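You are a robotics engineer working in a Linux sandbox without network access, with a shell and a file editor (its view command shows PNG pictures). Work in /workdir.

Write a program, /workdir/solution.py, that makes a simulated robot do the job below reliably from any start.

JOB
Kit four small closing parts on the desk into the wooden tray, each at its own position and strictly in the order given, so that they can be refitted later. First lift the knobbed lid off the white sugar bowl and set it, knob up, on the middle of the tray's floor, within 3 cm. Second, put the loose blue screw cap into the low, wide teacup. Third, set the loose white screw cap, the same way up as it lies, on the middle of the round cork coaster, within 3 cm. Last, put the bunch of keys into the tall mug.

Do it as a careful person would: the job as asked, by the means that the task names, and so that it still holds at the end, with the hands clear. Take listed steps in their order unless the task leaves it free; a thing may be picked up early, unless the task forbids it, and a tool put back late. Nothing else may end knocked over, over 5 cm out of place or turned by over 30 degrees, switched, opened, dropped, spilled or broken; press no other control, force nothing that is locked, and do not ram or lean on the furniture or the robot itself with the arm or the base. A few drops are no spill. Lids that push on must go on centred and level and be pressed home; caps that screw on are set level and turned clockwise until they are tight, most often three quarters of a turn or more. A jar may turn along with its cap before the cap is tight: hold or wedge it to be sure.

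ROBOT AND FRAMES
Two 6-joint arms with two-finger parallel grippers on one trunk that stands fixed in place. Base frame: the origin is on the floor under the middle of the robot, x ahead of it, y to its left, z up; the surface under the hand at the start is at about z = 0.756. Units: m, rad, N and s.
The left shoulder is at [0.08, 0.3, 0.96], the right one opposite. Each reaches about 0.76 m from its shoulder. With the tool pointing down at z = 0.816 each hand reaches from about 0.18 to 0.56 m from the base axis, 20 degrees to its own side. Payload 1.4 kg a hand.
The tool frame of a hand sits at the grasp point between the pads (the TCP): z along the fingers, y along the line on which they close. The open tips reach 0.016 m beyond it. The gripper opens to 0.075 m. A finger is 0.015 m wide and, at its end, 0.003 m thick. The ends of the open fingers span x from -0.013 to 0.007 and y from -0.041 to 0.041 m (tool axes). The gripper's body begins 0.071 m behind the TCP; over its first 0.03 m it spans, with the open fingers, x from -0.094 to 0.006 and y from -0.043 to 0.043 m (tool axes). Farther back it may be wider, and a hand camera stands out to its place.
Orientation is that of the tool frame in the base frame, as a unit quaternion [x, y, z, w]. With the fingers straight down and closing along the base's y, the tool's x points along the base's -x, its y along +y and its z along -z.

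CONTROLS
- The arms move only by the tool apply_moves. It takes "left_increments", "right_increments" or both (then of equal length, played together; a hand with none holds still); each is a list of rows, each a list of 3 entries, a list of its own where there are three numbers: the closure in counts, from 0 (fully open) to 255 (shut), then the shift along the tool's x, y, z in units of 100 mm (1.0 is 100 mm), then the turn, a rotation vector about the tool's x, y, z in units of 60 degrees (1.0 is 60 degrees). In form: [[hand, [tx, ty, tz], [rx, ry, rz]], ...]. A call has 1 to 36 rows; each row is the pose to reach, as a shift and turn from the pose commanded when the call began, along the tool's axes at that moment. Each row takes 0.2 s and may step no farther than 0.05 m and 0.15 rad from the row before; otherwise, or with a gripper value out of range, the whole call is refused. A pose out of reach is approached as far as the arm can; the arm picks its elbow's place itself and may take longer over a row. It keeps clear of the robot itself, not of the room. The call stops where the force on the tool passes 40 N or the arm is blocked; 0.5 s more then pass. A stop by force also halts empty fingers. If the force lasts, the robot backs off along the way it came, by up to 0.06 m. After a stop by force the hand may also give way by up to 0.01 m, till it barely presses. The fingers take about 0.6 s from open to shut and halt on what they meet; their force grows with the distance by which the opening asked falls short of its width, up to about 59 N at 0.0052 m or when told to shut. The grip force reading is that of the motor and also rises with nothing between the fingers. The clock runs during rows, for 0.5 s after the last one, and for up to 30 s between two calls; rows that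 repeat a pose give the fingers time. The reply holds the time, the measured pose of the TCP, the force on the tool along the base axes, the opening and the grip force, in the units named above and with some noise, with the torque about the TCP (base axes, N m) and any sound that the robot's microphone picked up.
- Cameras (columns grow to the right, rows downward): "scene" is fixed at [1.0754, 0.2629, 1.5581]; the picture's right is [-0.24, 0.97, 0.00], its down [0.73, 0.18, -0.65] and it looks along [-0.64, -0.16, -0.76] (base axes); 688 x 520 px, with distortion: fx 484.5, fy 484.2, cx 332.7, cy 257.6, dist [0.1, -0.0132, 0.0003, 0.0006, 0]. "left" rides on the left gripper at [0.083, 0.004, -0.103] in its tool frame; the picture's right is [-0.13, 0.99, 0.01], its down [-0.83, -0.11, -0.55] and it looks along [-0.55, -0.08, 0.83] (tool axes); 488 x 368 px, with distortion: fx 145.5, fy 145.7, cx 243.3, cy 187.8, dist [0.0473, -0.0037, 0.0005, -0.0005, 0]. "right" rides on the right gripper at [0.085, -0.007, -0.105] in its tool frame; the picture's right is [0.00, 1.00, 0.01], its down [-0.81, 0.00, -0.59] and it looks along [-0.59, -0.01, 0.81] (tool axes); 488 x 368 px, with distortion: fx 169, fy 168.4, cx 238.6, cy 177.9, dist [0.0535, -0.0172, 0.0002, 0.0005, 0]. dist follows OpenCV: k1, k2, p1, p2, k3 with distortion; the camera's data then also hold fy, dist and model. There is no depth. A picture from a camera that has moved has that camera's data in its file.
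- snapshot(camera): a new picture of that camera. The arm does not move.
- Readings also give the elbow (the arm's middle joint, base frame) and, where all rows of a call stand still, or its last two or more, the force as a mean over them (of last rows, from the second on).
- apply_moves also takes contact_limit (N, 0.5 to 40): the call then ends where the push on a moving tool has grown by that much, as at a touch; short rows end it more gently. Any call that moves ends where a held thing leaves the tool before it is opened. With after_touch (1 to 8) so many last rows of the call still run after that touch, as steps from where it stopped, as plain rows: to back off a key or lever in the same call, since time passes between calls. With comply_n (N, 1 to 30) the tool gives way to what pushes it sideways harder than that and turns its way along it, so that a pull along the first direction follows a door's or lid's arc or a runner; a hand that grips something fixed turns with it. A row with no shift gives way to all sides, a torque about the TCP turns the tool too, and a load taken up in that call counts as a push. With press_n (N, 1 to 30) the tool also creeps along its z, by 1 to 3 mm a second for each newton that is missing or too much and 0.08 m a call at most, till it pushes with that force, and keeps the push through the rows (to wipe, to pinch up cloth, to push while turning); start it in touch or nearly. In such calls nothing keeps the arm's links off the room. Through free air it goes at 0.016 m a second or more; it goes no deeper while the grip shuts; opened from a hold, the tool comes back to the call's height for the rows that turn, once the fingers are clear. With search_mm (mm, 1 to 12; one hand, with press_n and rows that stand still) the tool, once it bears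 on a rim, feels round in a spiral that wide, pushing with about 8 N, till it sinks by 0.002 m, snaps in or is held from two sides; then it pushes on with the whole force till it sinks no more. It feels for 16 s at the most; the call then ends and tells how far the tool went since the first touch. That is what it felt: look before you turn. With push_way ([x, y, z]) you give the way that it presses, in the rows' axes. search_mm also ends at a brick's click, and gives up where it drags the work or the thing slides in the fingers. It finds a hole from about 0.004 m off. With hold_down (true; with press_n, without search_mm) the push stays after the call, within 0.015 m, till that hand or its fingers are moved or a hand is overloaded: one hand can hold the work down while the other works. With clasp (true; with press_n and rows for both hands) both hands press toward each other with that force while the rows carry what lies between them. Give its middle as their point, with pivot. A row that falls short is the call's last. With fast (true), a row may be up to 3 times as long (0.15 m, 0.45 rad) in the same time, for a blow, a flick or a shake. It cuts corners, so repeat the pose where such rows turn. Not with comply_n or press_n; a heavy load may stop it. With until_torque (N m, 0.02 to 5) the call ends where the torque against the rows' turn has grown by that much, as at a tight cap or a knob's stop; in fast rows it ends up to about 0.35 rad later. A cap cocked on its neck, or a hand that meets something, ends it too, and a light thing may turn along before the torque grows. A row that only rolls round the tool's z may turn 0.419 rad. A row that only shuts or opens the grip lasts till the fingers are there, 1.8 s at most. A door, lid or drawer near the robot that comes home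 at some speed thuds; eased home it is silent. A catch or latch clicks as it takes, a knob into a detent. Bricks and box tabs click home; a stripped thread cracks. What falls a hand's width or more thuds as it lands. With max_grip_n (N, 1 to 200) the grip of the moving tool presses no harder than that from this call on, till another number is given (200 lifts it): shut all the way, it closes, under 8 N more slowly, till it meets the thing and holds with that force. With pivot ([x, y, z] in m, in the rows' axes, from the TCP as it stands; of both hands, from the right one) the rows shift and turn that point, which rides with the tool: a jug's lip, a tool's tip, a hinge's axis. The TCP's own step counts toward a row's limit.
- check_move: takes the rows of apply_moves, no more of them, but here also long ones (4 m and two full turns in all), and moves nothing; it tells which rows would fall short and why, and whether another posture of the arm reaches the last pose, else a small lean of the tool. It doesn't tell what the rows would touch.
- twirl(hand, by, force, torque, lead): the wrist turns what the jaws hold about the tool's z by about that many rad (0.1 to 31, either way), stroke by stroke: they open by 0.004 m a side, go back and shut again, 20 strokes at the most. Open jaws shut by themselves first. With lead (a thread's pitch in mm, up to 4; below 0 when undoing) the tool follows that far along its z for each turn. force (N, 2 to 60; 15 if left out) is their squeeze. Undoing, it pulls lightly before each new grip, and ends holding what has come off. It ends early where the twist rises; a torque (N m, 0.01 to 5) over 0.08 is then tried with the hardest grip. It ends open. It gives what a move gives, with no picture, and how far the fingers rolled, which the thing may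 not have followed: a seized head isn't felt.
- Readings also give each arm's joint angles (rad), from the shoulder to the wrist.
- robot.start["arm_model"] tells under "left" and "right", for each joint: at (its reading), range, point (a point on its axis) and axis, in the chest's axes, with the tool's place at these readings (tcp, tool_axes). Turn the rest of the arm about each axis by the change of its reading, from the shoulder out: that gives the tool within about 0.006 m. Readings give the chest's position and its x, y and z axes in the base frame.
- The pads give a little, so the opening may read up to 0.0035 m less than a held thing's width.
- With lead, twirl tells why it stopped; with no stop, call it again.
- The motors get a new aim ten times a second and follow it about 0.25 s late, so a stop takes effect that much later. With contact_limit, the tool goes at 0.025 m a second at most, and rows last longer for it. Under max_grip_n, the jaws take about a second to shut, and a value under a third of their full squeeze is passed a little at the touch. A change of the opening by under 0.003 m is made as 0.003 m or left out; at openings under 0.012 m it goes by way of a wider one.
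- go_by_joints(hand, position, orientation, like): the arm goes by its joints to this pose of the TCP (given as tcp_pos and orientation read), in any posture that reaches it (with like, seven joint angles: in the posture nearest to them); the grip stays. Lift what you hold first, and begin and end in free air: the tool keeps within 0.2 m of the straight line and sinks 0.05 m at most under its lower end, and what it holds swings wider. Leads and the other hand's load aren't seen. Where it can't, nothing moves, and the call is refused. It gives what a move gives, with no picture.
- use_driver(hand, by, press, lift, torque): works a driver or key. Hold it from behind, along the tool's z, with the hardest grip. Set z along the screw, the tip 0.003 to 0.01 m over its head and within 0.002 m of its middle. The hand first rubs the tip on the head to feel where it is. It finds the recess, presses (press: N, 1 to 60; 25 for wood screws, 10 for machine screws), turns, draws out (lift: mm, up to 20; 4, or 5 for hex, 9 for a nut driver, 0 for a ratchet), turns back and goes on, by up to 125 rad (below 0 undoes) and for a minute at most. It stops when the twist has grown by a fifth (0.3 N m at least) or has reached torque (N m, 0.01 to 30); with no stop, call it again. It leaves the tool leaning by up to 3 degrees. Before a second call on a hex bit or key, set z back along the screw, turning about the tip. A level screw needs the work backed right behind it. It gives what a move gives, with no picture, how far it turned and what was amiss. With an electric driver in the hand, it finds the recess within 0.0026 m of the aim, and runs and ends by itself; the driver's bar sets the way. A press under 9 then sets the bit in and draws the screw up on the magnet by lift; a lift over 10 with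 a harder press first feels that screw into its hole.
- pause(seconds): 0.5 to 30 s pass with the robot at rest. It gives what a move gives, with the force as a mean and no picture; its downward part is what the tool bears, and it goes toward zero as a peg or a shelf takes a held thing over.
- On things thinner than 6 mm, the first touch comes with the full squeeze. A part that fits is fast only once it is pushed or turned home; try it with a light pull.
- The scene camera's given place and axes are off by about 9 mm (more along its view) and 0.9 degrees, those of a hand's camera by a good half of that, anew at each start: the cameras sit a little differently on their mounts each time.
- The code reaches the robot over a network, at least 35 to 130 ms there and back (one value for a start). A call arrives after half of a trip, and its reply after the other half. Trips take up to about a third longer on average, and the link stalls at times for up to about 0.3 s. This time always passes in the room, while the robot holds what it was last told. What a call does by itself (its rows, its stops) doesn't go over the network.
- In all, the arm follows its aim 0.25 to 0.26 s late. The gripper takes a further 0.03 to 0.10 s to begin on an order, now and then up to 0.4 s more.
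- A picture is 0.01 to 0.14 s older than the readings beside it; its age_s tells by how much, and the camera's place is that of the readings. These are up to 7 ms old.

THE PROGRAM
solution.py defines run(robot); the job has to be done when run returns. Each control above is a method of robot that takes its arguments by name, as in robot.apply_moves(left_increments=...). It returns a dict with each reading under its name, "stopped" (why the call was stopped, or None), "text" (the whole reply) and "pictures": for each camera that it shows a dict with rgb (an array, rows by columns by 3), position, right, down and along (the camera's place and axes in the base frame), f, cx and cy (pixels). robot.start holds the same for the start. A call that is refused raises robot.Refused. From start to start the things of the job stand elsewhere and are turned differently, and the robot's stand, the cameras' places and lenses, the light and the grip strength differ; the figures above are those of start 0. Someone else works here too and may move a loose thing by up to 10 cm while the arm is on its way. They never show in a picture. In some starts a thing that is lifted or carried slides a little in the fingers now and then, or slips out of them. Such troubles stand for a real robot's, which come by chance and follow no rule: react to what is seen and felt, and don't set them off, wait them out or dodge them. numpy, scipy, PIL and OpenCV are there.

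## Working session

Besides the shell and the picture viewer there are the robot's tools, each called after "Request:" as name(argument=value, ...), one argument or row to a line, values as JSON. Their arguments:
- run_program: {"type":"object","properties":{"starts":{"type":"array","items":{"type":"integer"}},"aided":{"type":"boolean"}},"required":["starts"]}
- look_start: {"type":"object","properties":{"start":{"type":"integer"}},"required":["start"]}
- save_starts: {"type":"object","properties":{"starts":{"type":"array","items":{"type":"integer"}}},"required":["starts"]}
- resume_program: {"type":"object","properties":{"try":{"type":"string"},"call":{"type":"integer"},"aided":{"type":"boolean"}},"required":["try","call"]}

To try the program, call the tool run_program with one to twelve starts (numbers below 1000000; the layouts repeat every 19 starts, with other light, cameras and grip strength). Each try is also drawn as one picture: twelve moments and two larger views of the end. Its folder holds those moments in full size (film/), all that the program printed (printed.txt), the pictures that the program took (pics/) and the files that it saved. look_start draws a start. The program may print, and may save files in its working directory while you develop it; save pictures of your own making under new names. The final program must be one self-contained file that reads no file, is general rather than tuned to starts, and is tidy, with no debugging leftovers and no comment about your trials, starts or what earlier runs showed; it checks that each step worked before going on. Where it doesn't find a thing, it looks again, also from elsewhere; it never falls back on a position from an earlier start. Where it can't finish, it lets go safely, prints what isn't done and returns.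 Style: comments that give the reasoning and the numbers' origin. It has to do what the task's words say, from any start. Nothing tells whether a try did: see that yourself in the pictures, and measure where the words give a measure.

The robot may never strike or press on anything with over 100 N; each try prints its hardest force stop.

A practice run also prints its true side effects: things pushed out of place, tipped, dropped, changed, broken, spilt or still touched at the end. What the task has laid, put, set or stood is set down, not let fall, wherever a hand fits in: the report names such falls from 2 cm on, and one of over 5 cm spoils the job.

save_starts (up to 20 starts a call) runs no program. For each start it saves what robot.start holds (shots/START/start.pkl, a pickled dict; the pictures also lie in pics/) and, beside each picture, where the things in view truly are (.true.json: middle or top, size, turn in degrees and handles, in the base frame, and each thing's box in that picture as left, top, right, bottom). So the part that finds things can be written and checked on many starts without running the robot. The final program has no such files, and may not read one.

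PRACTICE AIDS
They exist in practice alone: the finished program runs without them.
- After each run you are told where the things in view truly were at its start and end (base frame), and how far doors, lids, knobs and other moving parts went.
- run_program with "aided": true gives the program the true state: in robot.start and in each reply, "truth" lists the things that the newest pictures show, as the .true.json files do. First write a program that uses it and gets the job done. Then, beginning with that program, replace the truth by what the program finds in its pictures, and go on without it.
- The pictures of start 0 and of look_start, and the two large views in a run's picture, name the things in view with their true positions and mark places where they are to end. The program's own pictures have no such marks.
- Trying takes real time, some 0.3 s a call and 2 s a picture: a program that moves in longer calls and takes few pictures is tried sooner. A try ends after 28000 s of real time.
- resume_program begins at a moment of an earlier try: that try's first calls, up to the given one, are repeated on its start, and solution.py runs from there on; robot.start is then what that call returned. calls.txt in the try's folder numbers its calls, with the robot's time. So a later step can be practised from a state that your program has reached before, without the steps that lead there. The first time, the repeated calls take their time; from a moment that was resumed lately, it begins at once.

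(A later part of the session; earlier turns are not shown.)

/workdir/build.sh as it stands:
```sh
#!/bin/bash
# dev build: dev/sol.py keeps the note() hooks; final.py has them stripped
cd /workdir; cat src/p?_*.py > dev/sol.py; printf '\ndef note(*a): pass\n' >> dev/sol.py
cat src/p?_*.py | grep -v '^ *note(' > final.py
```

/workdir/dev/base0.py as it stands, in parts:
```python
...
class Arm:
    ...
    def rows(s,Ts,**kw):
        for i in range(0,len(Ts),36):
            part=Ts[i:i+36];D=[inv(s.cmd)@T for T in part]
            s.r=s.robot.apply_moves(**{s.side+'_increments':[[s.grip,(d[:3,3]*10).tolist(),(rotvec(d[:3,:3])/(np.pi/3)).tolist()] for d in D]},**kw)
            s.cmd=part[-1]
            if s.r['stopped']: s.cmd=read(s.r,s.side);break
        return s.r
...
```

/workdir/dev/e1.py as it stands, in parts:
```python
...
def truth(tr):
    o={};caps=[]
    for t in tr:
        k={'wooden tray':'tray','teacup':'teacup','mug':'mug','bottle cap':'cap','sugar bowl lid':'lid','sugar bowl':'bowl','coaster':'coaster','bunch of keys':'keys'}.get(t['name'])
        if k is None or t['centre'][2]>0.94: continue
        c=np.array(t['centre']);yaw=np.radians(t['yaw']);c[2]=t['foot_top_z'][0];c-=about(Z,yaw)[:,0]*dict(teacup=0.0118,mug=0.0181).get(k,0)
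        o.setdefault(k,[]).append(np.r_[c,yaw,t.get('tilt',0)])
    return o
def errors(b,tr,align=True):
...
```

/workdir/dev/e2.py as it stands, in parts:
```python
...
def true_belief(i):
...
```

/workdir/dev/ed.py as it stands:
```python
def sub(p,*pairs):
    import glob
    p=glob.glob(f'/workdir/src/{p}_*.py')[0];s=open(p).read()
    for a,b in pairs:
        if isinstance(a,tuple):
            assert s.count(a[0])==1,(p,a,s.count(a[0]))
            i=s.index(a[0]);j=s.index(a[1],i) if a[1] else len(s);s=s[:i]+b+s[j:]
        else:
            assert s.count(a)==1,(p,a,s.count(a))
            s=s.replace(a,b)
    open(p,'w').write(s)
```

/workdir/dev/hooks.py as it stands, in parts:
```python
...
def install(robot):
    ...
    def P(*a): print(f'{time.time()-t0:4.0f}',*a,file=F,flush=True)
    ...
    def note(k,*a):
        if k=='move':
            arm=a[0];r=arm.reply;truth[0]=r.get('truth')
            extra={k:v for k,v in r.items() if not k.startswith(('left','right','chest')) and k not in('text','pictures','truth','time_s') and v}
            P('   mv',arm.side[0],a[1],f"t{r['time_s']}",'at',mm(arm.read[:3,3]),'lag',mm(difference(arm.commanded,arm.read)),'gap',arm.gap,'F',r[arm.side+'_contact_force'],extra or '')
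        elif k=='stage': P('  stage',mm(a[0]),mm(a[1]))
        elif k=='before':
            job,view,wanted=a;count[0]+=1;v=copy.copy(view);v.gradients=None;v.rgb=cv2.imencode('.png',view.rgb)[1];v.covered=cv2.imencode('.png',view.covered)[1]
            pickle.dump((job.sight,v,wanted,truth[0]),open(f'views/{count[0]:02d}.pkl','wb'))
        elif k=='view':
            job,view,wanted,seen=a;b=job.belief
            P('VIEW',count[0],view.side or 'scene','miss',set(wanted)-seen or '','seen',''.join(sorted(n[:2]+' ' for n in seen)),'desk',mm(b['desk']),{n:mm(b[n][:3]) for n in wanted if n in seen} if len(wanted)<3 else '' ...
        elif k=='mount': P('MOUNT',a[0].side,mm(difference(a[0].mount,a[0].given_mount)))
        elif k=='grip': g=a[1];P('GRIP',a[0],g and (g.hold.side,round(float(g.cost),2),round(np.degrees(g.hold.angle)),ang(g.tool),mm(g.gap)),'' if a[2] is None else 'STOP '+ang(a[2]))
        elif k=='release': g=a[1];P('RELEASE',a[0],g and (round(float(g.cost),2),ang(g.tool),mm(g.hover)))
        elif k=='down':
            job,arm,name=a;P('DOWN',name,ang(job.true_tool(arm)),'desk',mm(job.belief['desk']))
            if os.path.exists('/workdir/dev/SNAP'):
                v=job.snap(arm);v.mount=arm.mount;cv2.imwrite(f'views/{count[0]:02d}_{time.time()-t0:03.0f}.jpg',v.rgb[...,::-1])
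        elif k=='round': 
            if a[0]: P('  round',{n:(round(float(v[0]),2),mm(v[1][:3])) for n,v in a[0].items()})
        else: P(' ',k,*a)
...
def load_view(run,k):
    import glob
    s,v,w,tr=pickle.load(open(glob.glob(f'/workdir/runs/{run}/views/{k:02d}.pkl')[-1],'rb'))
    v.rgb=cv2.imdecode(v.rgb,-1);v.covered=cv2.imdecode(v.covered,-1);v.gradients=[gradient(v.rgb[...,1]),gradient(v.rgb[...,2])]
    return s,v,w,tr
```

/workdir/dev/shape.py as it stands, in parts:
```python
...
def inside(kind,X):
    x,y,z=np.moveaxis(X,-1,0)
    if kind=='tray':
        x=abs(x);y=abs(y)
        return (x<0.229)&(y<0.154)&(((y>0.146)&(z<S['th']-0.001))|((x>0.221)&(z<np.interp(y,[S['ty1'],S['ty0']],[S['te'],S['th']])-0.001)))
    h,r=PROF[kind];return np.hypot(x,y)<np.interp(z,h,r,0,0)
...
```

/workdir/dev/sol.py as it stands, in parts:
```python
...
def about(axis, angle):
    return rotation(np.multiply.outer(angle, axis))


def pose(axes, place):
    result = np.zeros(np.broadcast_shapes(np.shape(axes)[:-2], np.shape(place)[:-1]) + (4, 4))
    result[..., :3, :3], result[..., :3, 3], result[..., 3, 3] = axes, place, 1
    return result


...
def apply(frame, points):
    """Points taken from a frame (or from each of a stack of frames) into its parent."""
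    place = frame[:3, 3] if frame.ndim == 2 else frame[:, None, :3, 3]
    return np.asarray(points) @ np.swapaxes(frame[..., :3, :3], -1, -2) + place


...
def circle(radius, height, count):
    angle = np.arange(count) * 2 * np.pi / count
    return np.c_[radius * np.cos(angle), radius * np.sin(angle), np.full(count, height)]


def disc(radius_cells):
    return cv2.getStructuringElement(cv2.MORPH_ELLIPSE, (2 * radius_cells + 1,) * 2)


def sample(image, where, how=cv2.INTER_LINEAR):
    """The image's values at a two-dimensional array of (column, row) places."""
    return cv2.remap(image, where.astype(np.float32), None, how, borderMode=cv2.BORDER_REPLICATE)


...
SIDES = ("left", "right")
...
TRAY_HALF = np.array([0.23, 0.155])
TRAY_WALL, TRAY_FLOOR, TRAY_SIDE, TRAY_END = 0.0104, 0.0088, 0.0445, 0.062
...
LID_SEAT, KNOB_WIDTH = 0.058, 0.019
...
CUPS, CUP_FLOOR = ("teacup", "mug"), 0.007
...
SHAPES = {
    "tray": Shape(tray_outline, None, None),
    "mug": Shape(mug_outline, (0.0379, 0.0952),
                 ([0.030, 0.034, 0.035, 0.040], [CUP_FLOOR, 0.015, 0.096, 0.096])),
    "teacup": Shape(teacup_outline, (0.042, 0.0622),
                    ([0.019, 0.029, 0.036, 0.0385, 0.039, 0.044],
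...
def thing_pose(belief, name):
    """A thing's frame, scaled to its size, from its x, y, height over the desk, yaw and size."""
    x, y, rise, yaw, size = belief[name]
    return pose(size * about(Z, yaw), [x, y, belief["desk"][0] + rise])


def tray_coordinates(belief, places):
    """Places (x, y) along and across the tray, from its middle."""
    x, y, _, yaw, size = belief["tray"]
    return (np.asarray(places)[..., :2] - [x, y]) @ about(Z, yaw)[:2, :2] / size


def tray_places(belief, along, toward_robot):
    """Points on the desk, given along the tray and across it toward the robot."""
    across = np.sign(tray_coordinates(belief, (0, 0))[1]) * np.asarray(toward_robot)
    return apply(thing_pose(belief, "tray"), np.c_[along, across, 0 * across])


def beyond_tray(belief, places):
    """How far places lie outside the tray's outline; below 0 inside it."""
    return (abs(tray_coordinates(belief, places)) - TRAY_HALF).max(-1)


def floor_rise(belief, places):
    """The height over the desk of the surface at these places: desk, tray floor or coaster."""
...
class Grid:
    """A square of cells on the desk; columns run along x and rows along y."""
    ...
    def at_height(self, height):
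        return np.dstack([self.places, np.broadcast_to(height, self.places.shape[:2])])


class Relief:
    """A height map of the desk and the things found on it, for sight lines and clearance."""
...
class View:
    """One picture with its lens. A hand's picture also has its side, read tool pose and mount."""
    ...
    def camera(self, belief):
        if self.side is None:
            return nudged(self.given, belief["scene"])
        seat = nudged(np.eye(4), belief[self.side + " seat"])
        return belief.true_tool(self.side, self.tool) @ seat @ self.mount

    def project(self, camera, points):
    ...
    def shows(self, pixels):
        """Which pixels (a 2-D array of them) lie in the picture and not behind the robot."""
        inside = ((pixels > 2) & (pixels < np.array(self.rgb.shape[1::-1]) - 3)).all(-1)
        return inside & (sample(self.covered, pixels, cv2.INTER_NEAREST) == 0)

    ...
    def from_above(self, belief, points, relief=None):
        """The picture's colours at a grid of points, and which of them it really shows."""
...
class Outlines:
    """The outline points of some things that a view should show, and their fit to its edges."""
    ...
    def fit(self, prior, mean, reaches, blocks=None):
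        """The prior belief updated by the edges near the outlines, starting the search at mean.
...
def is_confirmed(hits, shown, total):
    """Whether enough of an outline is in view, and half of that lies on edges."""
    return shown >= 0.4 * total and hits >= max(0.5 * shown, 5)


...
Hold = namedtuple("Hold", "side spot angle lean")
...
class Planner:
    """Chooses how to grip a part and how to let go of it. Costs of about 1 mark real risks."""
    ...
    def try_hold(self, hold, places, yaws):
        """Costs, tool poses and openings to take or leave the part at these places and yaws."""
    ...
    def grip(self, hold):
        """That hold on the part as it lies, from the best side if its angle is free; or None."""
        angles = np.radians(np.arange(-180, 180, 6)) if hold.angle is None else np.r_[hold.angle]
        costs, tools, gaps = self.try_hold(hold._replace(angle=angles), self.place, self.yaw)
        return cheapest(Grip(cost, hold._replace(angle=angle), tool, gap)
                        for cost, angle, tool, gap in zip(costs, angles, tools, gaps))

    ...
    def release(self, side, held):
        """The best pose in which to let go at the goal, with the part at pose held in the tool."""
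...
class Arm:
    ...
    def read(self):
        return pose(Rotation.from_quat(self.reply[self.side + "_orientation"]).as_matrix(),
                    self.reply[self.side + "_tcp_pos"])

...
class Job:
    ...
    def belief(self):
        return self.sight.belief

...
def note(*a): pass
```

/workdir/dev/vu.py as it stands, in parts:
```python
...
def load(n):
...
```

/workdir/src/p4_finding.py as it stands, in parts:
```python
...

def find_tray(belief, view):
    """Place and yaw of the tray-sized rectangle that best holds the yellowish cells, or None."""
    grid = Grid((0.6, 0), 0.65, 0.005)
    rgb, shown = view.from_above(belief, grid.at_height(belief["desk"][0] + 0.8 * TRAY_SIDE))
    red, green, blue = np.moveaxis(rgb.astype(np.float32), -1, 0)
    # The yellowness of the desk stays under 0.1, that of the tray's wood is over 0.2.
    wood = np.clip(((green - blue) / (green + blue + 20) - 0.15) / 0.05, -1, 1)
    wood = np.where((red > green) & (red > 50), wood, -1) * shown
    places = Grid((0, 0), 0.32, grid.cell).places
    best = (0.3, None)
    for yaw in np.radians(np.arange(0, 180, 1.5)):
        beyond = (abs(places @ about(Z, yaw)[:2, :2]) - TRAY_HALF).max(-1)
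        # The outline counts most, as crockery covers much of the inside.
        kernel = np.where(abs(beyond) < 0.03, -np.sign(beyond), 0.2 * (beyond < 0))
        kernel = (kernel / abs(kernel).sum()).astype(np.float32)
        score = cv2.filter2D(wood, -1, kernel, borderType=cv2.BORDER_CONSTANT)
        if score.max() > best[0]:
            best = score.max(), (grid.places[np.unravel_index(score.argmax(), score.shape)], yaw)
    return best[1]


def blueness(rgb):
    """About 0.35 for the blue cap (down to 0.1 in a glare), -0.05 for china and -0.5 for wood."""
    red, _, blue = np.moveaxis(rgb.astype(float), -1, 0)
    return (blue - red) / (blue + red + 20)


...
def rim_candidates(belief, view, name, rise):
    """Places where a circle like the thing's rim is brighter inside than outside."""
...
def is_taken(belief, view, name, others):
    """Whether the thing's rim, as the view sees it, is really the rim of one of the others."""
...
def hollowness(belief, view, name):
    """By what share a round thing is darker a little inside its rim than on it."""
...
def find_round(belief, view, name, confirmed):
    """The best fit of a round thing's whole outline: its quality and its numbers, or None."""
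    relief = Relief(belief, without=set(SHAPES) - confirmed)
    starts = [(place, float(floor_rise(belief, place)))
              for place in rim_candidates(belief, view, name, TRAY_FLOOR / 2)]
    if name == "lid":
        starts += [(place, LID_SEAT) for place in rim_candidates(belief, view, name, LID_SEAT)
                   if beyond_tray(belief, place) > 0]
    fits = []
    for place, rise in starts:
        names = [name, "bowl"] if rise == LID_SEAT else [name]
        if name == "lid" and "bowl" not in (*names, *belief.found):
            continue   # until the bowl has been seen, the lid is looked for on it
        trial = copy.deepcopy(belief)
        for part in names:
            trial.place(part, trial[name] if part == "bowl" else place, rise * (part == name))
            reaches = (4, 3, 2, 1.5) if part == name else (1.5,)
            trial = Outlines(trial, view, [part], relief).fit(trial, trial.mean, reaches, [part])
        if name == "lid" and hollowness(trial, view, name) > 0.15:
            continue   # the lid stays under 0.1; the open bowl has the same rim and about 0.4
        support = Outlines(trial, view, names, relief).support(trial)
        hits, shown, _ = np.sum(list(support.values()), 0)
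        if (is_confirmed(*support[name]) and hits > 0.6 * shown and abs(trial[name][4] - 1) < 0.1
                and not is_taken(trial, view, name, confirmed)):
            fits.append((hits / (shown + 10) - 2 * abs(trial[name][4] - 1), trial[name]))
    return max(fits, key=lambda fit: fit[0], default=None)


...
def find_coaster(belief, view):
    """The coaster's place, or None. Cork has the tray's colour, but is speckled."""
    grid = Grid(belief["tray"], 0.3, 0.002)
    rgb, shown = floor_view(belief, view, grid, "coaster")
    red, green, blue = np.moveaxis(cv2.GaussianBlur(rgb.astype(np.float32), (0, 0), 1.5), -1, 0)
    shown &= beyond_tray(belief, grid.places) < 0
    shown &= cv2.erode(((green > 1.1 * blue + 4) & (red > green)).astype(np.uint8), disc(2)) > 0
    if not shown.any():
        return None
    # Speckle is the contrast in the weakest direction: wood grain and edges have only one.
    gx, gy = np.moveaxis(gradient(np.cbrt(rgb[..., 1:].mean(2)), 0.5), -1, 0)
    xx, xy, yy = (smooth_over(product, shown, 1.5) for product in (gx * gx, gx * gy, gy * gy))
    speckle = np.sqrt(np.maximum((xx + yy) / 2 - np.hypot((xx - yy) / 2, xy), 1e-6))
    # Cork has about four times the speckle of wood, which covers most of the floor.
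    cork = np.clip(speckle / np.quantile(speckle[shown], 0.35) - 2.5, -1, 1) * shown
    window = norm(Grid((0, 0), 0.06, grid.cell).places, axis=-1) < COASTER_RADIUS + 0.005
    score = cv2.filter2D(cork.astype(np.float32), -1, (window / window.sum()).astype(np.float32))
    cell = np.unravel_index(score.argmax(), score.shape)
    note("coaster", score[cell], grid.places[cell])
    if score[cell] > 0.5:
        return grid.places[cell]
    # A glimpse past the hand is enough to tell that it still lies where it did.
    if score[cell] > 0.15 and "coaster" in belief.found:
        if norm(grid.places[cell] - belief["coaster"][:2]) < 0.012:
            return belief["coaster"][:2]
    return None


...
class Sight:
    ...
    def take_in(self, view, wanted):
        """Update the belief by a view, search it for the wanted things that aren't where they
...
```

```bash
cd /workdir/dev; cat > e11.py <<'E'
# colour statistics of the scene pictures: china (lid top), wood, desk, blue cap
import os
from e1 import *
R=[];ids=sorted(map(int,os.listdir('/workdir/shots')))
for i in ids:
    d=pickle.load(open(f'/workdir/shots/{i}/start.pkl','rb'));T=truth(json.load(open(f'/workdir/shots/{i}/pics/000_scene.true.json'))['things'])
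    v=View(d['pictures']['scene']);t=T['tray'][0];F=pose(about(Z,t[3]),t[:3])
    col=lambda P:np.median(sample(v.rgb,v.project(v.given,np.array(P))[None])[0],0)
    w=col(apply(F,circle(.04,.009,30)));s=np.sign(apply(inv(F),np.zeros(3))[1]);k=col(apply(F,np.c_[np.linspace(-.2,.2,30),np.full(30,-s*.23),np.zeros(30)]))
    l=col(circle(.018,.02,30)+T['lid'][0][:3]) if 'lid' in T else np.full(3,np.nan)
    R.append([i,*l,*w,*k])
R=np.array(R);np.save('/tmp/R.npy',R);np.set_printoptions(precision=2)
q=lambda n,x:print(n,np.nanpercentile(x,[0,2,10,50,90,98,100]),R[np.nanargmin(x),0],R[np.nanargmax(x),0])
ok=np.where(R[:,2]>70,1,np.nan)
q('lid g',R[:,2]*ok);q('lid r/g',R[:,1]/R[:,2]*ok);q('lid b/g',R[:,3]/R[:,2]*ok)
q('wood yel',(R[:,5]-R[:,6])/(R[:,5]+R[:,6]+20));q('desk yel',(R[:,8]-R[:,9])/(R[:,8]+R[:,9]+20));q('wood r',R[:,4]);q('wood r/g',R[:,4]/R[:,5])
E
python3 e11.py
```

```text
lid g [111.   116.02 154.9  210.5  253.7  255.   255.  ] 925.0 13.0
lid r/g [0.92 0.96 1.   1.06 1.13 1.17 1.2 ] 24.0 908.0
lid b/g [0.79 0.82 0.85 0.93 1.   1.03 1.05] 41.0 71.0
wood yel [0.1  0.12 0.15 0.21 0.3  0.36 0.43] 71.0 41.0
desk yel [-0.06 -0.05 -0.01  0.04  0.1   0.12  0.15] 71.0 903.0
wood r [129.   141.67 152.9  181.75 225.   238.74 254.  ] 934.0 13.0
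wood r/g [1.18 1.23 1.3  1.42 1.56 1.62 1.68] 24.0 82.0
```

```bash
cd /workdir/dev; cat > e12.py <<'E'
import os,glob
from e1 import *
np.set_printoptions(precision=2)
CH=np.array([1.06,1,.93])
def cast(v,n=150):
    g=Grid((0.55,0),0.35,0.005);px=v.project(v.given,g.at_height(.8));c=sample(v.rgb,px)[v.shows(px)]/CH+1
    c=c[(c.max(1)<1.4*c.min(1))&((c*CH).max(1)<250)];c=c[np.argsort(-c.min(1))[:n]]
    return np.median(c/c[:,1:2],0) if len(c)==n else np.ones(3)
R=np.load('/tmp/R.npy');q=lambda n,x:print(n,np.nanpercentile(x,[0,2,10,50,90,98,100]),R[np.nanargmin(x),0],R[np.nanargmax(x),0])
V=[View(pickle.load(open(f'/workdir/shots/{int(i)}/start.pkl','rb'))['pictures']['scene']) for i in R[:,0]]
for n in(60,150,400):
    G=np.array([cast(v,n) for v in V]);w=R[:,4:7]/G;k=R[:,7:]/G
    print(n);q('gr',G[:,0]);q('gb',G[:,2]);q('wood',(w[:,1]-w[:,2])/(w[:,1]+w[:,2]+20));q('desk',(k[:,1]-k[:,2])/(k[:,1]+k[:,2]+20))
dev=[]
for d in sorted(glob.glob('/workdir/runs/0[12][17]_*')):
    for s in SIDES:
        G=[]
        for f in sorted(glob.glob(d+f'/pics/*_{s}.png'))[1:]:
            p=json.load(open(f[:-3]+'json'));p['rgb']=cv2.imread(f)[...,::-1];G.append(cast(View(p)))
        if len(G)>3: G=np.array(G);x=np.log(G[:,2]/G[:,0]);dev+=[(a-np.median(x),np.median(x)) for a in x]
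dev=np.array(dev);print('hand within',np.percentile(dev[:,0],[0,2,10,50,90,98,100]),'between',np.percentile(dev[:,1],[0,2,10,50,90,98,100]))
E
python3 e12.py
```

```text
60
gr [0.85 0.91 0.93 0.98 1.03 1.07 1.11] 1006.0 938.0
gb [0.88 0.92 0.95 1.   1.07 1.12 1.13] 41.0 114.0
wood [0.1  0.12 0.16 0.22 0.3  0.36 0.4 ] 916.0 88.0
desk [-0.03 -0.02  0.    0.05  0.09  0.11  0.15] 2.0 903.0
150
gr [0.85 0.92 0.94 0.99 1.06 1.08 1.12] 1006.0 938.0
gb [0.88 0.92 0.94 1.   1.07 1.11 1.14] 41.0 901.0
wood [0.1  0.12 0.15 0.21 0.3  0.36 0.4 ] 916.0 88.0
desk [-0.03 -0.02 -0.    0.05  0.09  0.11  0.14] 24.0 903.0
400
gr [0.92 0.92 0.95 1.01 1.08 1.12 1.13] 38.0 938.0
gb [0.87 0.9  0.92 0.98 1.06 1.09 1.11] 41.0 114.0
wood [0.09 0.12 0.14 0.21 0.29 0.34 0.4 ] 916.0 88.0
desk [-0.04 -0.03 -0.01  0.04  0.08  0.11  0.13] 24.0 903.0
hand within [-0.21 -0.1  -0.04  0.    0.03  0.11  0.31] between [-0.11 -0.11 -0.09 -0.02  0.06  0.08  0.09]
```

```bash
cd /workdir/dev; python3 - <<'E'
from ed import sub
sub('p4',(('def find_tray(belief, view):','def blueness'),'''def find_tray(belief, view):
    """Place and yaw of the tray-sized rectangle that is most clearly yellower than all round it."""
    grid = Grid((0.6, 0), 0.65, 0.005)
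    rgb, shown = view.from_above(belief, grid.at_height(belief["desk"][0] + 0.8 * TRAY_SIDE))
    red, green, blue = np.moveaxis(rgb.astype(np.float32), -1, 0)
    yellowness = np.where(red > green, (green - blue) / (green + blue + 20), -1)
    # By light and finish the desk has up to 0.15 and the wood from 0.1 on: try several levels.
    woods = [np.clip((yellowness - level) / 0.04, -1, 1) * shown
             for level in (0, 0.04, 0.08, 0.12, 0.16, 0.2, 0.25)]
    places = Grid((0, 0), 0.32, grid.cell).places
    best = (0.3, None)
    for yaw in np.radians(np.arange(0, 180, 1.5)):
        beyond = (abs(places @ about(Z, yaw)[:2, :2]) - TRAY_HALF).max(-1)
        # The outline counts most, as crockery covers much of the inside.
        kernel = np.where(abs(beyond) < 0.03, -np.sign(beyond), 0.2 * (beyond < 0))
        kernel = (kernel / abs(kernel).sum()).astype(np.float32)
        for wood in woods:
            score = cv2.filter2D(wood, -1, kernel, borderType=cv2.BORDER_CONSTANT)
            cell = np.unravel_index(score.argmax(), score.shape)
            if score[cell] > best[0]:
                best = score[cell], (grid.places[cell], yaw)
    note("tray", best[0])
    return best[1]


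'''))
E
../build.sh; cat > e13.py <<'E'
# scene perception on all saved starts; prints only the doubtful ones. args: part nparts [gain r,g,b]
import os
from e1 import *
cv2.setNumThreads(1)
gain=np.array(eval(sys.argv[3])) if len(sys.argv)>3 else 1
ids=sorted(map(int,os.listdir('/workdir/shots')))[int(sys.argv[1])::int(sys.argv[2])];S={}
for i in ids:
    d=pickle.load(open(f'/workdir/shots/{i}/start.pkl','rb'));tr=json.load(open(f'/workdir/shots/{i}/pics/000_scene.true.json'))['things']
    N=[];sol.note=lambda *a:N.append(a);p=d['pictures']['scene'];p['rgb']=np.clip(p['rgb']*gain,0,255)
    import types
    job=Job(types.SimpleNamespace(start=d));v=View(p);seen=job.take_in(v,set(SHAPES));b=job.belief
    if 'tray' not in seen: print(i,'NO TRAY');continue
    T=truth(tr);miss=[]
    for n in set(SHAPES)-seen-{'bowl'}:
        if 'cap' in n:
            c=[t for t in T.get('cap',[]) if (tray_coordinates(b,t)[0]*tray_coordinates(b,T['teacup'][0])[0]>0)==(n=='blue cap')]
        else: c=T.get(n,[])
        if c and v.shows(v.project(v.given,circle(.025,.01,12)+c[0][:3])[None]).all(): miss.append(n)
    e=errors(b,tr);sc={a[0]:round(float(a[1]),2) for a in N if a[0] in('tray','coaster','keys') and a[0] in seen|set(miss)}
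    for k,x in sc.items(): S.setdefault(k,[]).append(x)
    bad={k:x for k,x in e.items() if abs(x)>7}
    if miss or bad: print(i,f'L{i%19}',miss,bad,sc,flush=True)
print({k:sorted(x)[:5] for k,x in S.items()})
E
export OMP_NUM_THREADS=1; time (python3 e13.py 0 2 & python3 e13.py 1 2; wait)
```

```text
4 L4 ['keys'] {} {'tray': 0.76, 'coaster': 0.83, 'keys': 0.35}
13 L13 ['keys'] {} {'tray': 0.68, 'coaster': 0.93, 'keys': 0.0}
28 L9 ['keys'] {} {'tray': 0.67, 'coaster': 0.92, 'keys': 0.0}
32 L13 ['keys'] {} {'tray': 0.7, 'coaster': 0.74, 'keys': 0.0}
45 L7 ['keys'] {} {'tray': 0.57, 'coaster': 0.9, 'keys': 0.3}
64 L7 ['keys'] {} {'tray': 0.48, 'coaster': 0.9, 'keys': 0.29}
66 L9 ['keys'] {} {'tray': 0.69, 'coaster': 0.89, 'keys': 0.0}
68 L11 [] {'white cap': 260.0} {'tray': 0.61, 'coaster': 0.88, 'keys': 0.77}
70 L13 ['keys'] {} {'tray': 0.62, 'coaster': 0.81, 'keys': 0.0}
72 L15 ['coaster'] {} {'tray': 0.75, 'coaster': 0.42, 'keys': 0.74}
83 L7 ['keys'] {} {'tray': 0.69, 'coaster': 0.95, 'keys': 0.0}
84 L8 ['keys'] {} {'tray': 0.58, 'coaster': 0.96, 'keys': 0.47}
88 L12 ['coaster'] {} {'tray': 0.62, 'coaster': 0.41, 'keys': 0.78}
901 L8 ['keys'] {} {'tray': 0.64, 'coaster': 0.8, 'keys': 0.38}
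900 L7 ['keys'] {} {'tray': 0.57, 'coaster': 0.87, 'keys': 0.33}
902 L9 ['keys'] {} {'tray': 0.55, 'coaster': 0.93, 'keys': 0.0}
906 L13 ['keys'] {} {'tray': 0.58, 'coaster': 0.97, 'keys': 0.0}
919 L7 ['keys'] {} {'tray': 0.68, 'coaster': 0.68, 'keys': 0.33}
918 L6 ['lid'] {} {'tray': 0.56, 'coaster': 0.83, 'keys': 0.77}
921 L9 ['keys'] {} {'tray': 0.63, 'coaster': 0.77, 'keys': 0.28}
925 L13 ['keys'] {} {'tray': 0.66, 'coaster': 0.88, 'keys': 0.0}
935 L4 ['keys'] {} {'tray': 0.69, 'coaster': 0.84, 'keys': 0.37}
1008 L1 ['blue cap'] {} {'tray': 0.57, 'coaster': 0.87, 'keys': 0.77}
{'tray': [0.4, 0.48, 0.49, 0.53, 0.55], 'coaster': [0.42, 0.51, 0.53, 0.67, 0.68], 'keys': [0.0, 0.0, 0.0, 0.0, 0.0]}
{'tray': [0.47, 0.49, 0.51, 0.55, 0.55], 'coaster': [0.41, 0.57, 0.59, 0.59, 0.65], 'keys': [0.0, 0.0, 0.0, 0.0, 0.33]}
real	7m59.361s
user	15m34.860s
sys	0m5.529s
```

```bash
cd /workdir/dev; cat > e14.py <<'E'
import os,types
from e1 import *
from hooks import overlay
ims=[]
for i in map(int,sys.argv[1:]):
    d=pickle.load(open(f'/workdir/shots/{i}/start.pkl','rb'));N=[];sol.note=lambda *a:N.append(a)
    job=Job(types.SimpleNamespace(start=d));v=View(d['pictures']['scene']);seen=job.take_in(v,set(SHAPES));b=job.belief
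    r=[a[1] for a in N if a[0]=='round'];print(i,{k:(round(float(x[0]),2),(tray_coordinates(b,x[1])*100).round().tolist()) for k,x in r[0].items()})
    c=v.project(v.camera(b),tray_places(b,[0],[.08]))[0].astype(int);im=cv2.copyMakeBorder(v.rgb,200,200,200,200,0)
    ims.append(im[c[1]+50:c[1]+330,c[0]:c[0]+400,::-1])
ims+=[ims[0]*0]*(-len(ims)%3)
cv2.imwrite('/workdir/v/a.png',np.vstack([np.hstack(ims[k:k+3]) for k in range(0,len(ims),3)]))
E
python3 e14.py 68 72 88 918 1008 84
```

```text
68 {'mug': (0.8, [13.0, -7.0]), 'teacup': (0.74, [-14.0, 2.0]), 'lid': (0.7, [9.0, 24.0]), 'blue cap': (0.72, [-14.0, 23.0]), 'white cap': (0.55, [34.0, -0.0])}
72 {'mug': (0.67, [13.0, -7.0]), 'teacup': (0.73, [-13.0, 2.0]), 'lid': (0.75, [10.0, 24.0]), 'blue cap': (0.7, [-14.0, 21.0]), 'white cap': (0.72, [23.0, 21.0])}
88 {'mug': (0.76, [13.0, -7.0]), 'teacup': (0.68, [-14.0, 2.0]), 'lid': (0.58, [11.0, 24.0]), 'blue cap': (0.72, [-14.0, 22.0]), 'white cap': (0.73, [23.0, 21.0])}
918 {'mug': (0.76, [13.0, -7.0]), 'teacup': (0.8, [-14.0, 2.0]), 'blue cap': (0.72, [-14.0, 21.0]), 'white cap': (0.7, [22.0, 21.0])}
1008 {'mug': (0.77, [13.0, -7.0]), 'teacup': (0.77, [-14.0, 2.0]), 'lid': (0.72, [11.0, 22.0]), 'white cap': (0.73, [23.0, 22.0])}
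84 {'mug': (0.83, [13.0, -7.0]), 'teacup': (0.82, [-14.0, 2.0]), 'lid': (0.59, [10.0, 23.0]), 'blue cap': (0.72, [-15.0, 23.0]), 'white cap': (0.72, [22.0, 23.0])}
```

View /workdir/v/a.png

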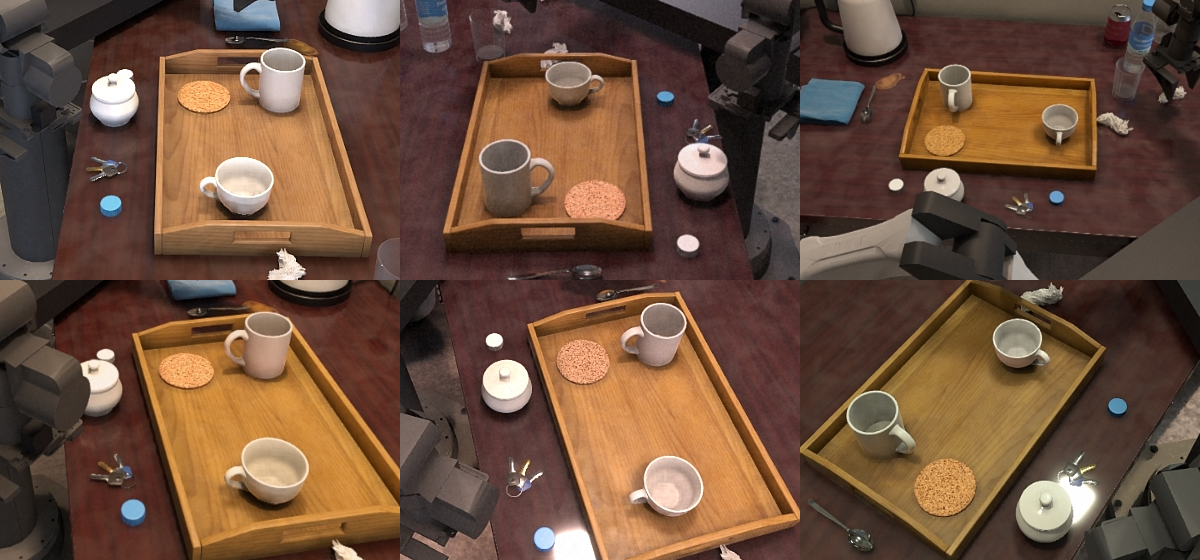

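```bash
cd /workdir/dev; python3 - <<'E'
from ed import sub
sub('p4',("""            fits.append((hits / (shown + 10) - 2 * abs(trial[name][4] - 1), trial[name]))
""","""            fits.append((hits / (shown + 10) - 2 * abs(trial[name][4] - 1), trial[name]))
            note("fit", name, trial, fits[-1][0], support)
"""),
("(green > 1.1 * blue + 4) & (red > green)).astype(np.uint8), disc(2)) > 0","red > 1.3 * blue + 10) & (red > green)).astype(np.uint8), disc(2)) > 0"),
("cv2.erode((red > 1.3","cv2.erode(((red > 1.3"))
s=open('hooks.py').read().replace("        elif k=='stage'","        elif k=='fit': pass\n        elif k=='stage'");open('hooks.py','w').write(s)
E
../build.sh; cat > e15.py <<'E'
# all round-thing fits, true and false, in saved starts (0) and logged views (1)
import os,types,glob
from e1 import *
from hooks import load_view
cv2.setNumThreads(1);rows=[]
def probe(tag,b,v,good):
    N=[];sol.note=lambda *a:N.append(a)
    for n in('white cap','blue cap','lid','teacup','mug'):
        find_round(b,v,n,{m for m in b.found if m!=n and m in('tray','teacup','mug','lid','bowl') and not(n=='lid' and m=='bowl')})
    for _,n,t,q,sup in [a for a in N if a[0]=='fit']:
        r,h=SHAPES[n].rim;P=np.vstack([circle(x*r,h,16) for x in(.3,.5,.7)]);rgb,sh=v.from_above(t,apply(thing_pose(t,n),P)[None]);g=rgb[0].mean(1)
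        rows.append((tag,v.side,n,good(n,t[n]),q,(np.quantile(g,.9)-np.quantile(g,.1))/(np.median(g)+10),np.median(g),t[n][4],*sup[n]))
if sys.argv[1]=='0':
  for i in sorted(map(int,os.listdir('/workdir/shots'))):
    d=pickle.load(open(f'/workdir/shots/{i}/start.pkl','rb'));th=[]
    for c in('scene','left','right'): th+=json.load(open(f'/workdir/shots/{i}/pics/000_{c}.true.json'))['things']
    T=truth(th);job=Job(types.SimpleNamespace(start=d));v=View(d['pictures']['scene']);job.take_in(v,{'mug','teacup','lid'})
    probe(i,job.belief,v,lambda n,x:min(norm(x[:2]-t[:2]) for t in T['cap' if 'cap' in n else n])<.045)
else:
  for d in sorted(glob.glob('/workdir/runs/01[268]_*')):
    run=d.split('/')[-1]
    for k in range(2,40):
        try: s,v,w,tr=load_view(run,k)
        except Exception: continue
        if v.side is None: continue
        s.take_in(v,set());b=s.belief
        probe(f'{run}:{k}',b,v,lambda n,x:n in b.found and norm(x[:2]-b[n][:2])<.015)
pickle.dump(rows,open(f'/tmp/fits{sys.argv[1]}.pkl','wb'))
E
export OMP_NUM_THREADS=1; time (python3 e15.py 0 & python3 e15.py 1; wait)
```

```text
Still running in the background as job /tmp/bash_jobs.1000/9d916a036656 (pid 7500).
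```

```bash
cd /workdir/dev; cat > e16.py <<'E'
import pickle,numpy as np
np.set_printoptions(precision=2,suppress=True)
for f in(0,1):
    R=pickle.load(open(f'/tmp/fits{f}.pkl','rb'))
    for n in('white cap','blue cap','lid','teacup','mug'):
        A=np.array([r[4:] for r in R if r[2]==n and r[3]]);F=[r for r in R if r[2]==n and not r[3]]
        print(f,n,len(A),'q',np.percentile(A[:,0],[0,2,10,50]),'rough',np.percentile(A[:,1],[50,90,98,100]),'hit',np.percentile(A[:,4]/A[:,5],[0,2,10]),'FALSE',len(F))
        for r in sorted(F,key=lambda r:-r[4])[:7]: print('    ',r[0],np.array(r[4:],float).round(2).tolist())
E
python3 e16.py; cd ..; printf "import sys\nsys.path.insert(0,'/workdir/dev')\nfrom hooks import run\n" > solution.py
```

```text
0 white cap 141 q [0.61 0.69 0.72 0.73] rough [0.01 0.02 0.03 0.03] hit [0.91 0.95 0.99] FALSE 128
     82 [0.58, 0.91, 128.83, 1.0, 16.57, 18.0, 28.0]
     71 [0.56, 0.72, 145.83, 1.0, 16.55, 19.0, 28.0]
     68 [0.55, 1.24, 63.33, 1.01, 21.61, 28.0, 28.0]
     90 [0.55, 0.66, 211.33, 1.0, 15.08, 17.0, 28.0]
     934 [0.55, 1.01, 133.83, 0.99, 16.47, 19.0, 28.0]
     77 [0.55, 1.13, 135.83, 1.0, 14.82, 17.0, 28.0]
     934 [0.55, 0.43, 77.67, 0.99, 21.55, 28.0, 28.0]
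0 blue cap 139 q [0.65 0.69 0.71 0.72] rough [0.02 0.03 0.04 0.04] hit [0.92 0.96 0.99] FALSE 12
     1002 [0.46, 0.09, 114.0, 1.0, 17.54, 28.0, 28.0]
     75 [0.45, 0.05, 91.5, 1.0, 10.35, 13.0, 28.0]
     932 [0.44, 0.39, 77.5, 1.0, 12.07, 17.0, 28.0]
     9 [0.44, 0.05, 105.33, 1.0, 9.7, 12.0, 28.0]
     1015 [0.43, 0.05, 139.33, 1.0, 10.92, 15.0, 28.0]
     3 [0.43, 0.18, 81.33, 1.01, 15.16, 24.0, 28.0]
     1010 [0.41, 0.12, 103.5, 1.0, 13.43, 22.0, 28.0]
0 lid 181 q [0.42 0.53 0.61 0.74] rough [0.2  0.39 0.54 0.65] hit [0.65 0.72 0.84] FALSE 144
     1013 [0.68, 0.16, 198.17, 1.05, 38.62, 40.0, 40.0]
     928 [0.68, 0.22, 164.67, 1.04, 38.16, 40.0, 40.0]
     72 [0.67, 0.39, 221.0, 1.06, 38.89, 40.0, 40.0]
     938 [0.66, 0.16, 173.5, 1.05, 38.38, 40.0, 40.0]
     921 [0.66, 0.3, 229.83, 1.06, 38.64, 40.0, 40.0]
     1016 [0.66, 0.18, 221.17, 1.05, 38.23, 40.0, 40.0]
     3 [0.66, 0.3, 228.33, 1.06, 38.8, 40.0, 40.0]
0 teacup 140 q [0.66 0.68 0.72 0.76] rough [0.23 0.3  0.33 0.37] hit [0.75 0.78 0.82] FALSE 2
     91 [0.49, 0.17, 164.17, 1.02, 42.02, 70.0, 74.0]
     1015 [0.47, 0.17, 175.17, 1.03, 41.12, 68.0, 68.0]
0 mug 140 q [0.62 0.64 0.65 0.75] rough [0.17 0.36 0.41 0.54] hit [0.72 0.72 0.74] FALSE 0
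1 white cap 74 q [0.6  0.62 0.66 0.71] rough [0.04 0.38 0.79 0.94] hit [0.88 0.92 0.95] FALSE 170
     016_start59:3 [0.71, 0.04, 174.0, 0.99, 27.8, 28.0, 28.0]
     018_start105:6 [0.68, 0.05, 244.83, 0.99, 26.69, 28.0, 28.0]
     016_start56:3 [0.64, 0.01, 232.33, 1.0, 24.45, 28.0, 28.0]
     012_start0:4 [0.64, 0.02, 127.5, 0.97, 26.22, 28.0, 28.0]
     016_start56:21 [0.62, 0.77, 78.5, 0.99, 24.73, 28.0, 28.0]
     016_start60:23 [0.61, 0.11, 140.33, 1.01, 23.88, 28.0, 28.0]
     016_start55:4 [0.61, 0.03, 172.33, 0.98, 24.46, 28.0, 28.0]
1 blue cap 72 q [0.56 0.57 0.61 0.71] rough [0.04 0.21 0.45 0.59] hit [0.79 0.84 0.95] FALSE 5
     018_start101:11 [0.42, 0.1, 138.83, 1.0, 10.05, 14.0, 28.0]
     016_start60:11 [0.41, 0.16, 128.0, 1.0, 10.45, 15.0, 28.0]
     018_start105:11 [0.4, 0.13, 148.67, 1.0, 10.52, 16.0, 28.0]
     016_start55:6 [0.39, 0.19, 128.33, 1.0, 10.73, 17.0, 28.0]
     018_start101:27 [0.39, 0.2, 122.0, 1.0, 10.68, 17.0, 28.0]
1 lid 146 q [0.39 0.5  0.61 0.73] rough [0.23 0.67 1.15 5.08] hit [0.6  0.76 0.83] FALSE 37
     012_start7:8 [0.72, 0.24, 157.5, 1.0, 26.62, 28.0, 40.0]
     016_start63:8 [0.63, 0.59, 135.5, 1.0, 20.92, 23.0, 40.0]
     012_start7:12 [0.59, 0.21, 167.0, 1.0, 19.45, 22.0, 40.0]
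     016_start54:11 [0.59, 0.22, 116.0, 0.99, 16.86, 18.0, 40.0]
     012_start3:6 [0.59, 0.13, 191.0, 1.0, 28.26, 38.0, 40.0]
     016_start55:11 [0.58, 0.42, 117.33, 1.02, 25.65, 40.0, 40.0]
     012_start0:11 [0.58, 0.26, 139.33, 1.0, 17.06, 19.0, 40.0]
1 teacup 119 q [0.47 0.5  0.56 0.67] rough [0.24 0.38 0.91 1.05] hit [0.6  0.61 0.65] FALSE 4
     016_start60:8 [0.56, 0.18, 147.5, 0.98, 46.31, 68.0, 76.0]
     016_start78:21 [0.52, 0.34, 81.33, 0.99, 26.37, 39.0, 76.0]
     016_start44:12 [0.44, 0.46, 155.67, 0.97, 19.05, 28.0, 60.0]
     016_start55:11 [0.43, 0.38, 116.33, 0.96, 21.77, 32.0, 76.0]
1 mug 86 q [0.53 0.54 0.57 0.73] rough [0.23 0.47 0.83 0.92] hit [0.62 0.63 0.67] FALSE 9
     016_start55:23 [0.61, 0.84, 96.33, 0.96, 37.54, 45.0, 84.0]
     012_start15:29 [0.61, 0.39, 92.83, 0.98, 38.55, 49.0, 84.0]
     016_start56:23 [0.59, 0.78, 89.0, 0.96, 36.1, 44.0, 84.0]
     016_start44:8 [0.57, 0.26, 120.33, 0.98, 34.77, 47.0, 84.0]
     018_start101:27 [0.56, 0.39, 113.17, 0.98, 36.93, 52.0, 84.0]
     018_start105:8 [0.54, 0.19, 116.0, 0.98, 34.16, 48.0, 84.0]
     016_start63:8 [0.54, 0.62, 116.17, 0.97, 29.72, 40.0, 84.0]
```

Request:
run_program(
  starts=[116],
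  aided=true,
)

```text
start 116: the program ran to its end; ended at 212 s after 170 calls; force stops 0; side effects: none; picture: runs/028_start116/film.png
truly, at the start (base frame, m): sugar bowl lid middle [0.49, 0.083, 0.834], turned 1.0 degrees; wooden tray middle [0.706, -0.019, 0.789], turned -91.0 degrees; bottle cap middle [0.49, -0.156, 0.765], turned 174.0 degrees; teacup middle [0.672, -0.159, 0.798], turned 179.0 degrees; bottle cap middle [0.495, 0.211, 0.765], turned 178.0 degrees; coaster middle [0.638, 0.122, 0.77], turned 179.0 degrees; bunch of keys middle [0.491, -0.031, 0.762], turned 8.0 degrees; mug middle [0.76, 0.11, 0.815], turned 179.0 degrees; sugar bowl middle [0.49, 0.083, 0.791], turned 173.0 degrees; crumpled tissue middle [0.726, -0.297, 0.771]; teaspoon middle [0.756, 0.26, 0.765], turned 168.0 degrees; desk left drawer middle [0.615, 0.481, 0.656], slid to 0.0 (shut 0.0, open 0.35); blue cleaning cloth middle [0.747, 0.445, 0.77], its own corners [[0.821, 0.509, 0.761], [0.812, 0.512, 0.767], [0.802, 0.529, 0.768], [0.821, 0.506, 0.776]], 29% lying open; sponge middle [0.715, 0.596, 0.774]
truly, at the end (base frame, m): sugar bowl lid middle [0.688, -0.03, 0.785], turned -48.0 degrees; wooden tray middle [0.706, -0.019, 0.789], turned -91.0 degrees; bottle cap middle [0.689, -0.161, 0.781], turned 166.0 degrees; teacup middle [0.673, -0.159, 0.798], turned 174.0 degrees; bottle cap middle [0.637, 0.121, 0.78], turned 169.0 degrees; coaster middle [0.638, 0.122, 0.77], turned 179.0 degrees; bunch of keys middle [0.778, 0.111, 0.804], turned -19.0 degrees; mug middle [0.76, 0.11, 0.815], turned 179.0 degrees; sugar bowl middle [0.488, 0.081, 0.791], turned 173.0 degrees
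truly, parts that move: desk left drawer slides from 0 (shut) to 350 (open) mm: 0 at the start, 0 to 0 on the way, 0 at the end; kettle lid turns from 0 (shut) to 82 (open) degrees: -0 at the start, -0 to -0 on the way, -0 at the end
All four parts are kitted.
```

```bash
cd /workdir/dev; grep -E 'GRIP|RELEASE' ../runs/028_start116/log.txt | cut -c1-100; cat > e17.py <<'E'
from e1 import *
from hooks import load_view
ims=[]
for tag in sys.argv[2:]:
    run,k=tag.split(':');s,v,w,tr=load_view(run,int(k));s.take_in(v,set());b=s.belief;n=sys.argv[1];N=[];sol.note=lambda *a:N.append(a)
    find_round(b,v,n,{m for m in b.found if m!=n and m in('tray','teacup','mug','lid','bowl') and not(n=='lid' and m=='bowl')})
    F=[a for a in N if a[0]=='fit' and not(n in b.found and norm(a[2][n][:2]-b[n][:2])<.015)];a=max(F,key=lambda a:a[3]);t=a[2]
    c=v.project(v.camera(t),apply(thing_pose(t,n),SHAPES[n].rim[1]*Z)).astype(int);im=cv2.copyMakeBorder(v.rgb,50,50,50,50,0)
    ims.append(cv2.resize(im[c[1]:c[1]+100,c[0]:c[0]+100,::-1],None,fx=1.8,fy=1.8))
cv2.imwrite('/workdir/v/a.png',np.hstack(ims))
E
python3 e17.py 'white cap' 016_start59:3 018_start105:6 016_start56:3 012_start0:4 016_start56:21 016_start60:23 016_start55:4
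```

```text
  13 GRIP lid ('right', 3.33, 42, 'lean 50 head 42 at [487.0, 67.9, 856.3]', 37.0) 
  42 RELEASE lid (3.04, 'lean 56 head -7 at [674.3, -17.1, 809.6]', 45.0)
  46 RELEASE lid (2.47, 'lean 56 head -7 at [673.2, -32.6, 810.0]', 45.0)
  72 GRIP blue cap ('right', 2.72, 18, 'lean 35 head 18 at [478.6, -163.9, 780.3]', 50.0) 
  90 RELEASE blue cap (1.9, 'lean 44 head 12 at [681.6, -164.2, 817.1]', 53.8)
  96 RELEASE blue cap (1.72, 'lean 44 head 12 at [680.9, -164.4, 816.9]', 53.7)
 121 GRIP white cap ('left', 1.03, -12, 'lean 35 head -12 at [483.7, 207.6, 779.4]', 50.0) 
 148 RELEASE white cap (0.38, 'lean 35 head -18 at [626.9, 115.9, 793.4]', 45.0)
 152 RELEASE white cap (0.15, 'lean 35 head -18 at [624.7, 117.9, 793.8]', 45.0)
 174 GRIP keys ('left', 2.68, 0, 'lean 25 head 8 at [507.6, -31.1, 776.4]', 19.0) 
 191 RELEASE keys (1.27, 'lean 80 head -15 at [770.9, 104.8, 873.4]', 64.6)
 198 RELEASE keys (1.07, 'lean 80 head -15 at [771.3, 104.6, 873.3]', 64.4)
```

View /workdir/v/a.png

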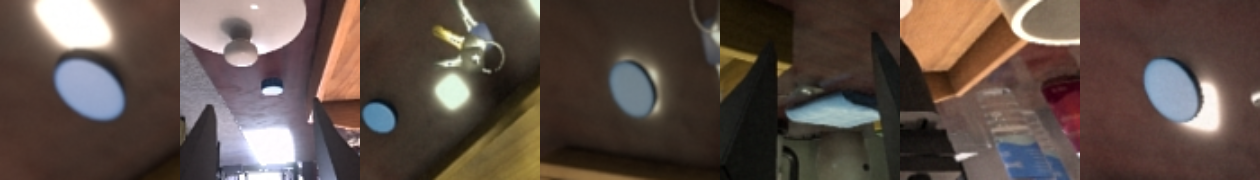

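```bash
cd /workdir/dev; python3 - <<'E'
from ed import sub
sub('p4',(('def hollowness(belief, view, name):','def floor_view'),'''def has_face(belief, view, name):
    """Whether what lies inside a fitted rim is shaded as that thing is."""
    radius, height = SHAPES[name].rim
    inwards = (0.001, 0.002, 0.003, 0.008) if name == "lid" else (0.005, 0.008, 0.011)
    rings = [circle(radius - inward, height, 36) for inward in inwards]
    rgb, shown = view.from_above(belief, apply(thing_pose(belief, name), rings))
    grey = rgb.mean(2)[:, shown.all(0)] + 1
    if name in CUPS or grey.size == 0:
        return name in CUPS
    if name == "lid":
        # Inside its rim the lid keeps 0.9 of its brightness; the open bowl, as wide, keeps 0.6.
        return np.median(grey[-1] / grey[:-1].max(0)) > 0.85
    # A cap's flat top is even within 0.05; spoons and crumpled paper vary by 0.4 or more.
    return np.ptp(np.quantile(grey, [0.1, 0.9])) < 0.25 * np.median(grey)


def find_round(belief, view, name, confirmed):
    """The best fit of a round thing's whole outline: its quality and its numbers, or None."""
    relief = Relief(belief, without=set(SHAPES) - confirmed)
    starts = [(place, float(floor_rise(belief, place)))
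              for place in rim_candidates(belief, view, name, TRAY_FLOOR / 2)]
    if name == "lid":
        starts += [(place, LID_SEAT) for place in rim_candidates(belief, view, name, LID_SEAT)
                   if beyond_tray(belief, place) > 0]
    # A cap's small outline is easily matched by chance, so nearly all of it has to lie on edges.
    least = {"white cap": 0.88, "blue cap": 0.75}.get(name, 0.6)
    # Glare can bleach the blue cap but not tint the white one, so a blue sighting overrules.
    rivals = confirmed - {"white cap"} if name == "blue cap" else confirmed
    fits = []
    for place, rise in starts:
        names = [name, "bowl"] if rise == LID_SEAT else [name]
        if name == "lid" and "bowl" not in (*names, *belief.found):
            continue   # until the bowl has been seen, the lid is looked for on it
        trial = copy.deepcopy(belief)
        for part in names:
            trial.place(part, trial[name] if part == "bowl" else place, rise * (part == name))
            reaches = (4, 3, 2, 1.5) if part == name else (1.5,)
            trial = Outlines(trial, view, [part], relief).fit(trial, trial.mean, reaches, [part])
        support = Outlines(trial, view, names, relief).support(trial)
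        hits, shown, _ = np.sum(list(support.values()), 0)
        size_error = abs(trial[name][4] - 1)
        if (is_confirmed(*support[name]) and hits > least * shown and size_error < 0.1
                and has_face(trial, view, name) and not is_taken(trial, view, name, rivals)):
            # On its bowl the lid looks much like a larger one on the desk behind: favour the bowl.
            seated = "bowl" in belief.found & set(names) and norm(place - belief["bowl"][:2]) < 0.02
            fits.append((hits / (shown + 10) - 2 * size_error + 0.2 * seated, trial[name]))
            note("fit", name, trial, fits[-1][0], support)
    return max(fits, key=lambda fit: fit[0], default=None)


'''))
E
../build.sh; cat > e18.py <<'E'
import types
from e2 import *
from hooks import load_view
def setup(run,k,i):
    s,v,w,tr=load_view(run,k);b0,arms=true_belief(i)
    for j in range(2,40):
        try: v=load_view(run,j)[1]
        except Exception: break
        if v.side: arms[v.side].mount=v.mount
    return s.belief,arms
def pushed(b0,d):
    b=copy.deepcopy(b0)
    for n in b.found: b.mean[b.slots[n][0]]+=d/1000
    return b
if __name__=='__main__':
  b0,arms=setup('028_start116',6,116);print({s:(a.mount[:3,3]*1000).round() for s,a in arms.items()},b0['tray'][:2]*1000,b0['right arm']*1000)
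  for d in(0,4,8,12):
    b=pushed(b0,d);P=Planner(b,'lid',arms);o=[]
    for side in SIDES:
        for ln in(45,50,55,60,65):
            h=Hold(side,(0,0),None,np.radians(ln));t=P.try_hold(h,P.place,P.yaw)[1][0];r=P.release(side,inv(t)@P.thing);g=P.grip(h)
            o.append(f'{side[0]}{ln}:{g.cost if g else np.inf:.1f}+{r.cost if r else np.inf:.1f}')
    print(d,*o)
E
python3 e18.py
```

```text
{'left': array([  82.,   13., -108.]), 'right': array([  84.,   -9., -103.])} [705.  -26.3] [-2.3  0.2  0.4  2.9  2.   2.2]
0 l45:0.7+inf l50:0.8+inf l55:0.9+2.9 l60:1.0+3.5 l65:1.1+6.8 r45:0.7+2.8 r50:0.8+2.1 r55:0.9+4.2 r60:1.0+2.5 r65:1.1+2.7
4 l45:0.7+inf l50:0.8+inf l55:0.9+5.1 l60:1.0+inf l65:1.1+7.3 r45:0.7+3.1 r50:0.8+2.3 r55:0.9+4.4 r60:1.0+2.7 r65:1.1+5.7
8 l45:0.7+inf l50:0.8+inf l55:0.9+inf l60:1.0+inf l65:1.1+inf r45:0.7+inf r50:0.8+2.5 r55:0.9+4.7 r60:1.0+8.0 r65:1.1+5.9
12 l45:0.7+inf l50:0.8+inf l55:0.9+inf l60:1.0+inf l65:1.1+inf r45:0.7+inf r50:0.8+2.6 r55:0.9+inf r60:1.0+8.4 r65:1.1+6.3
```

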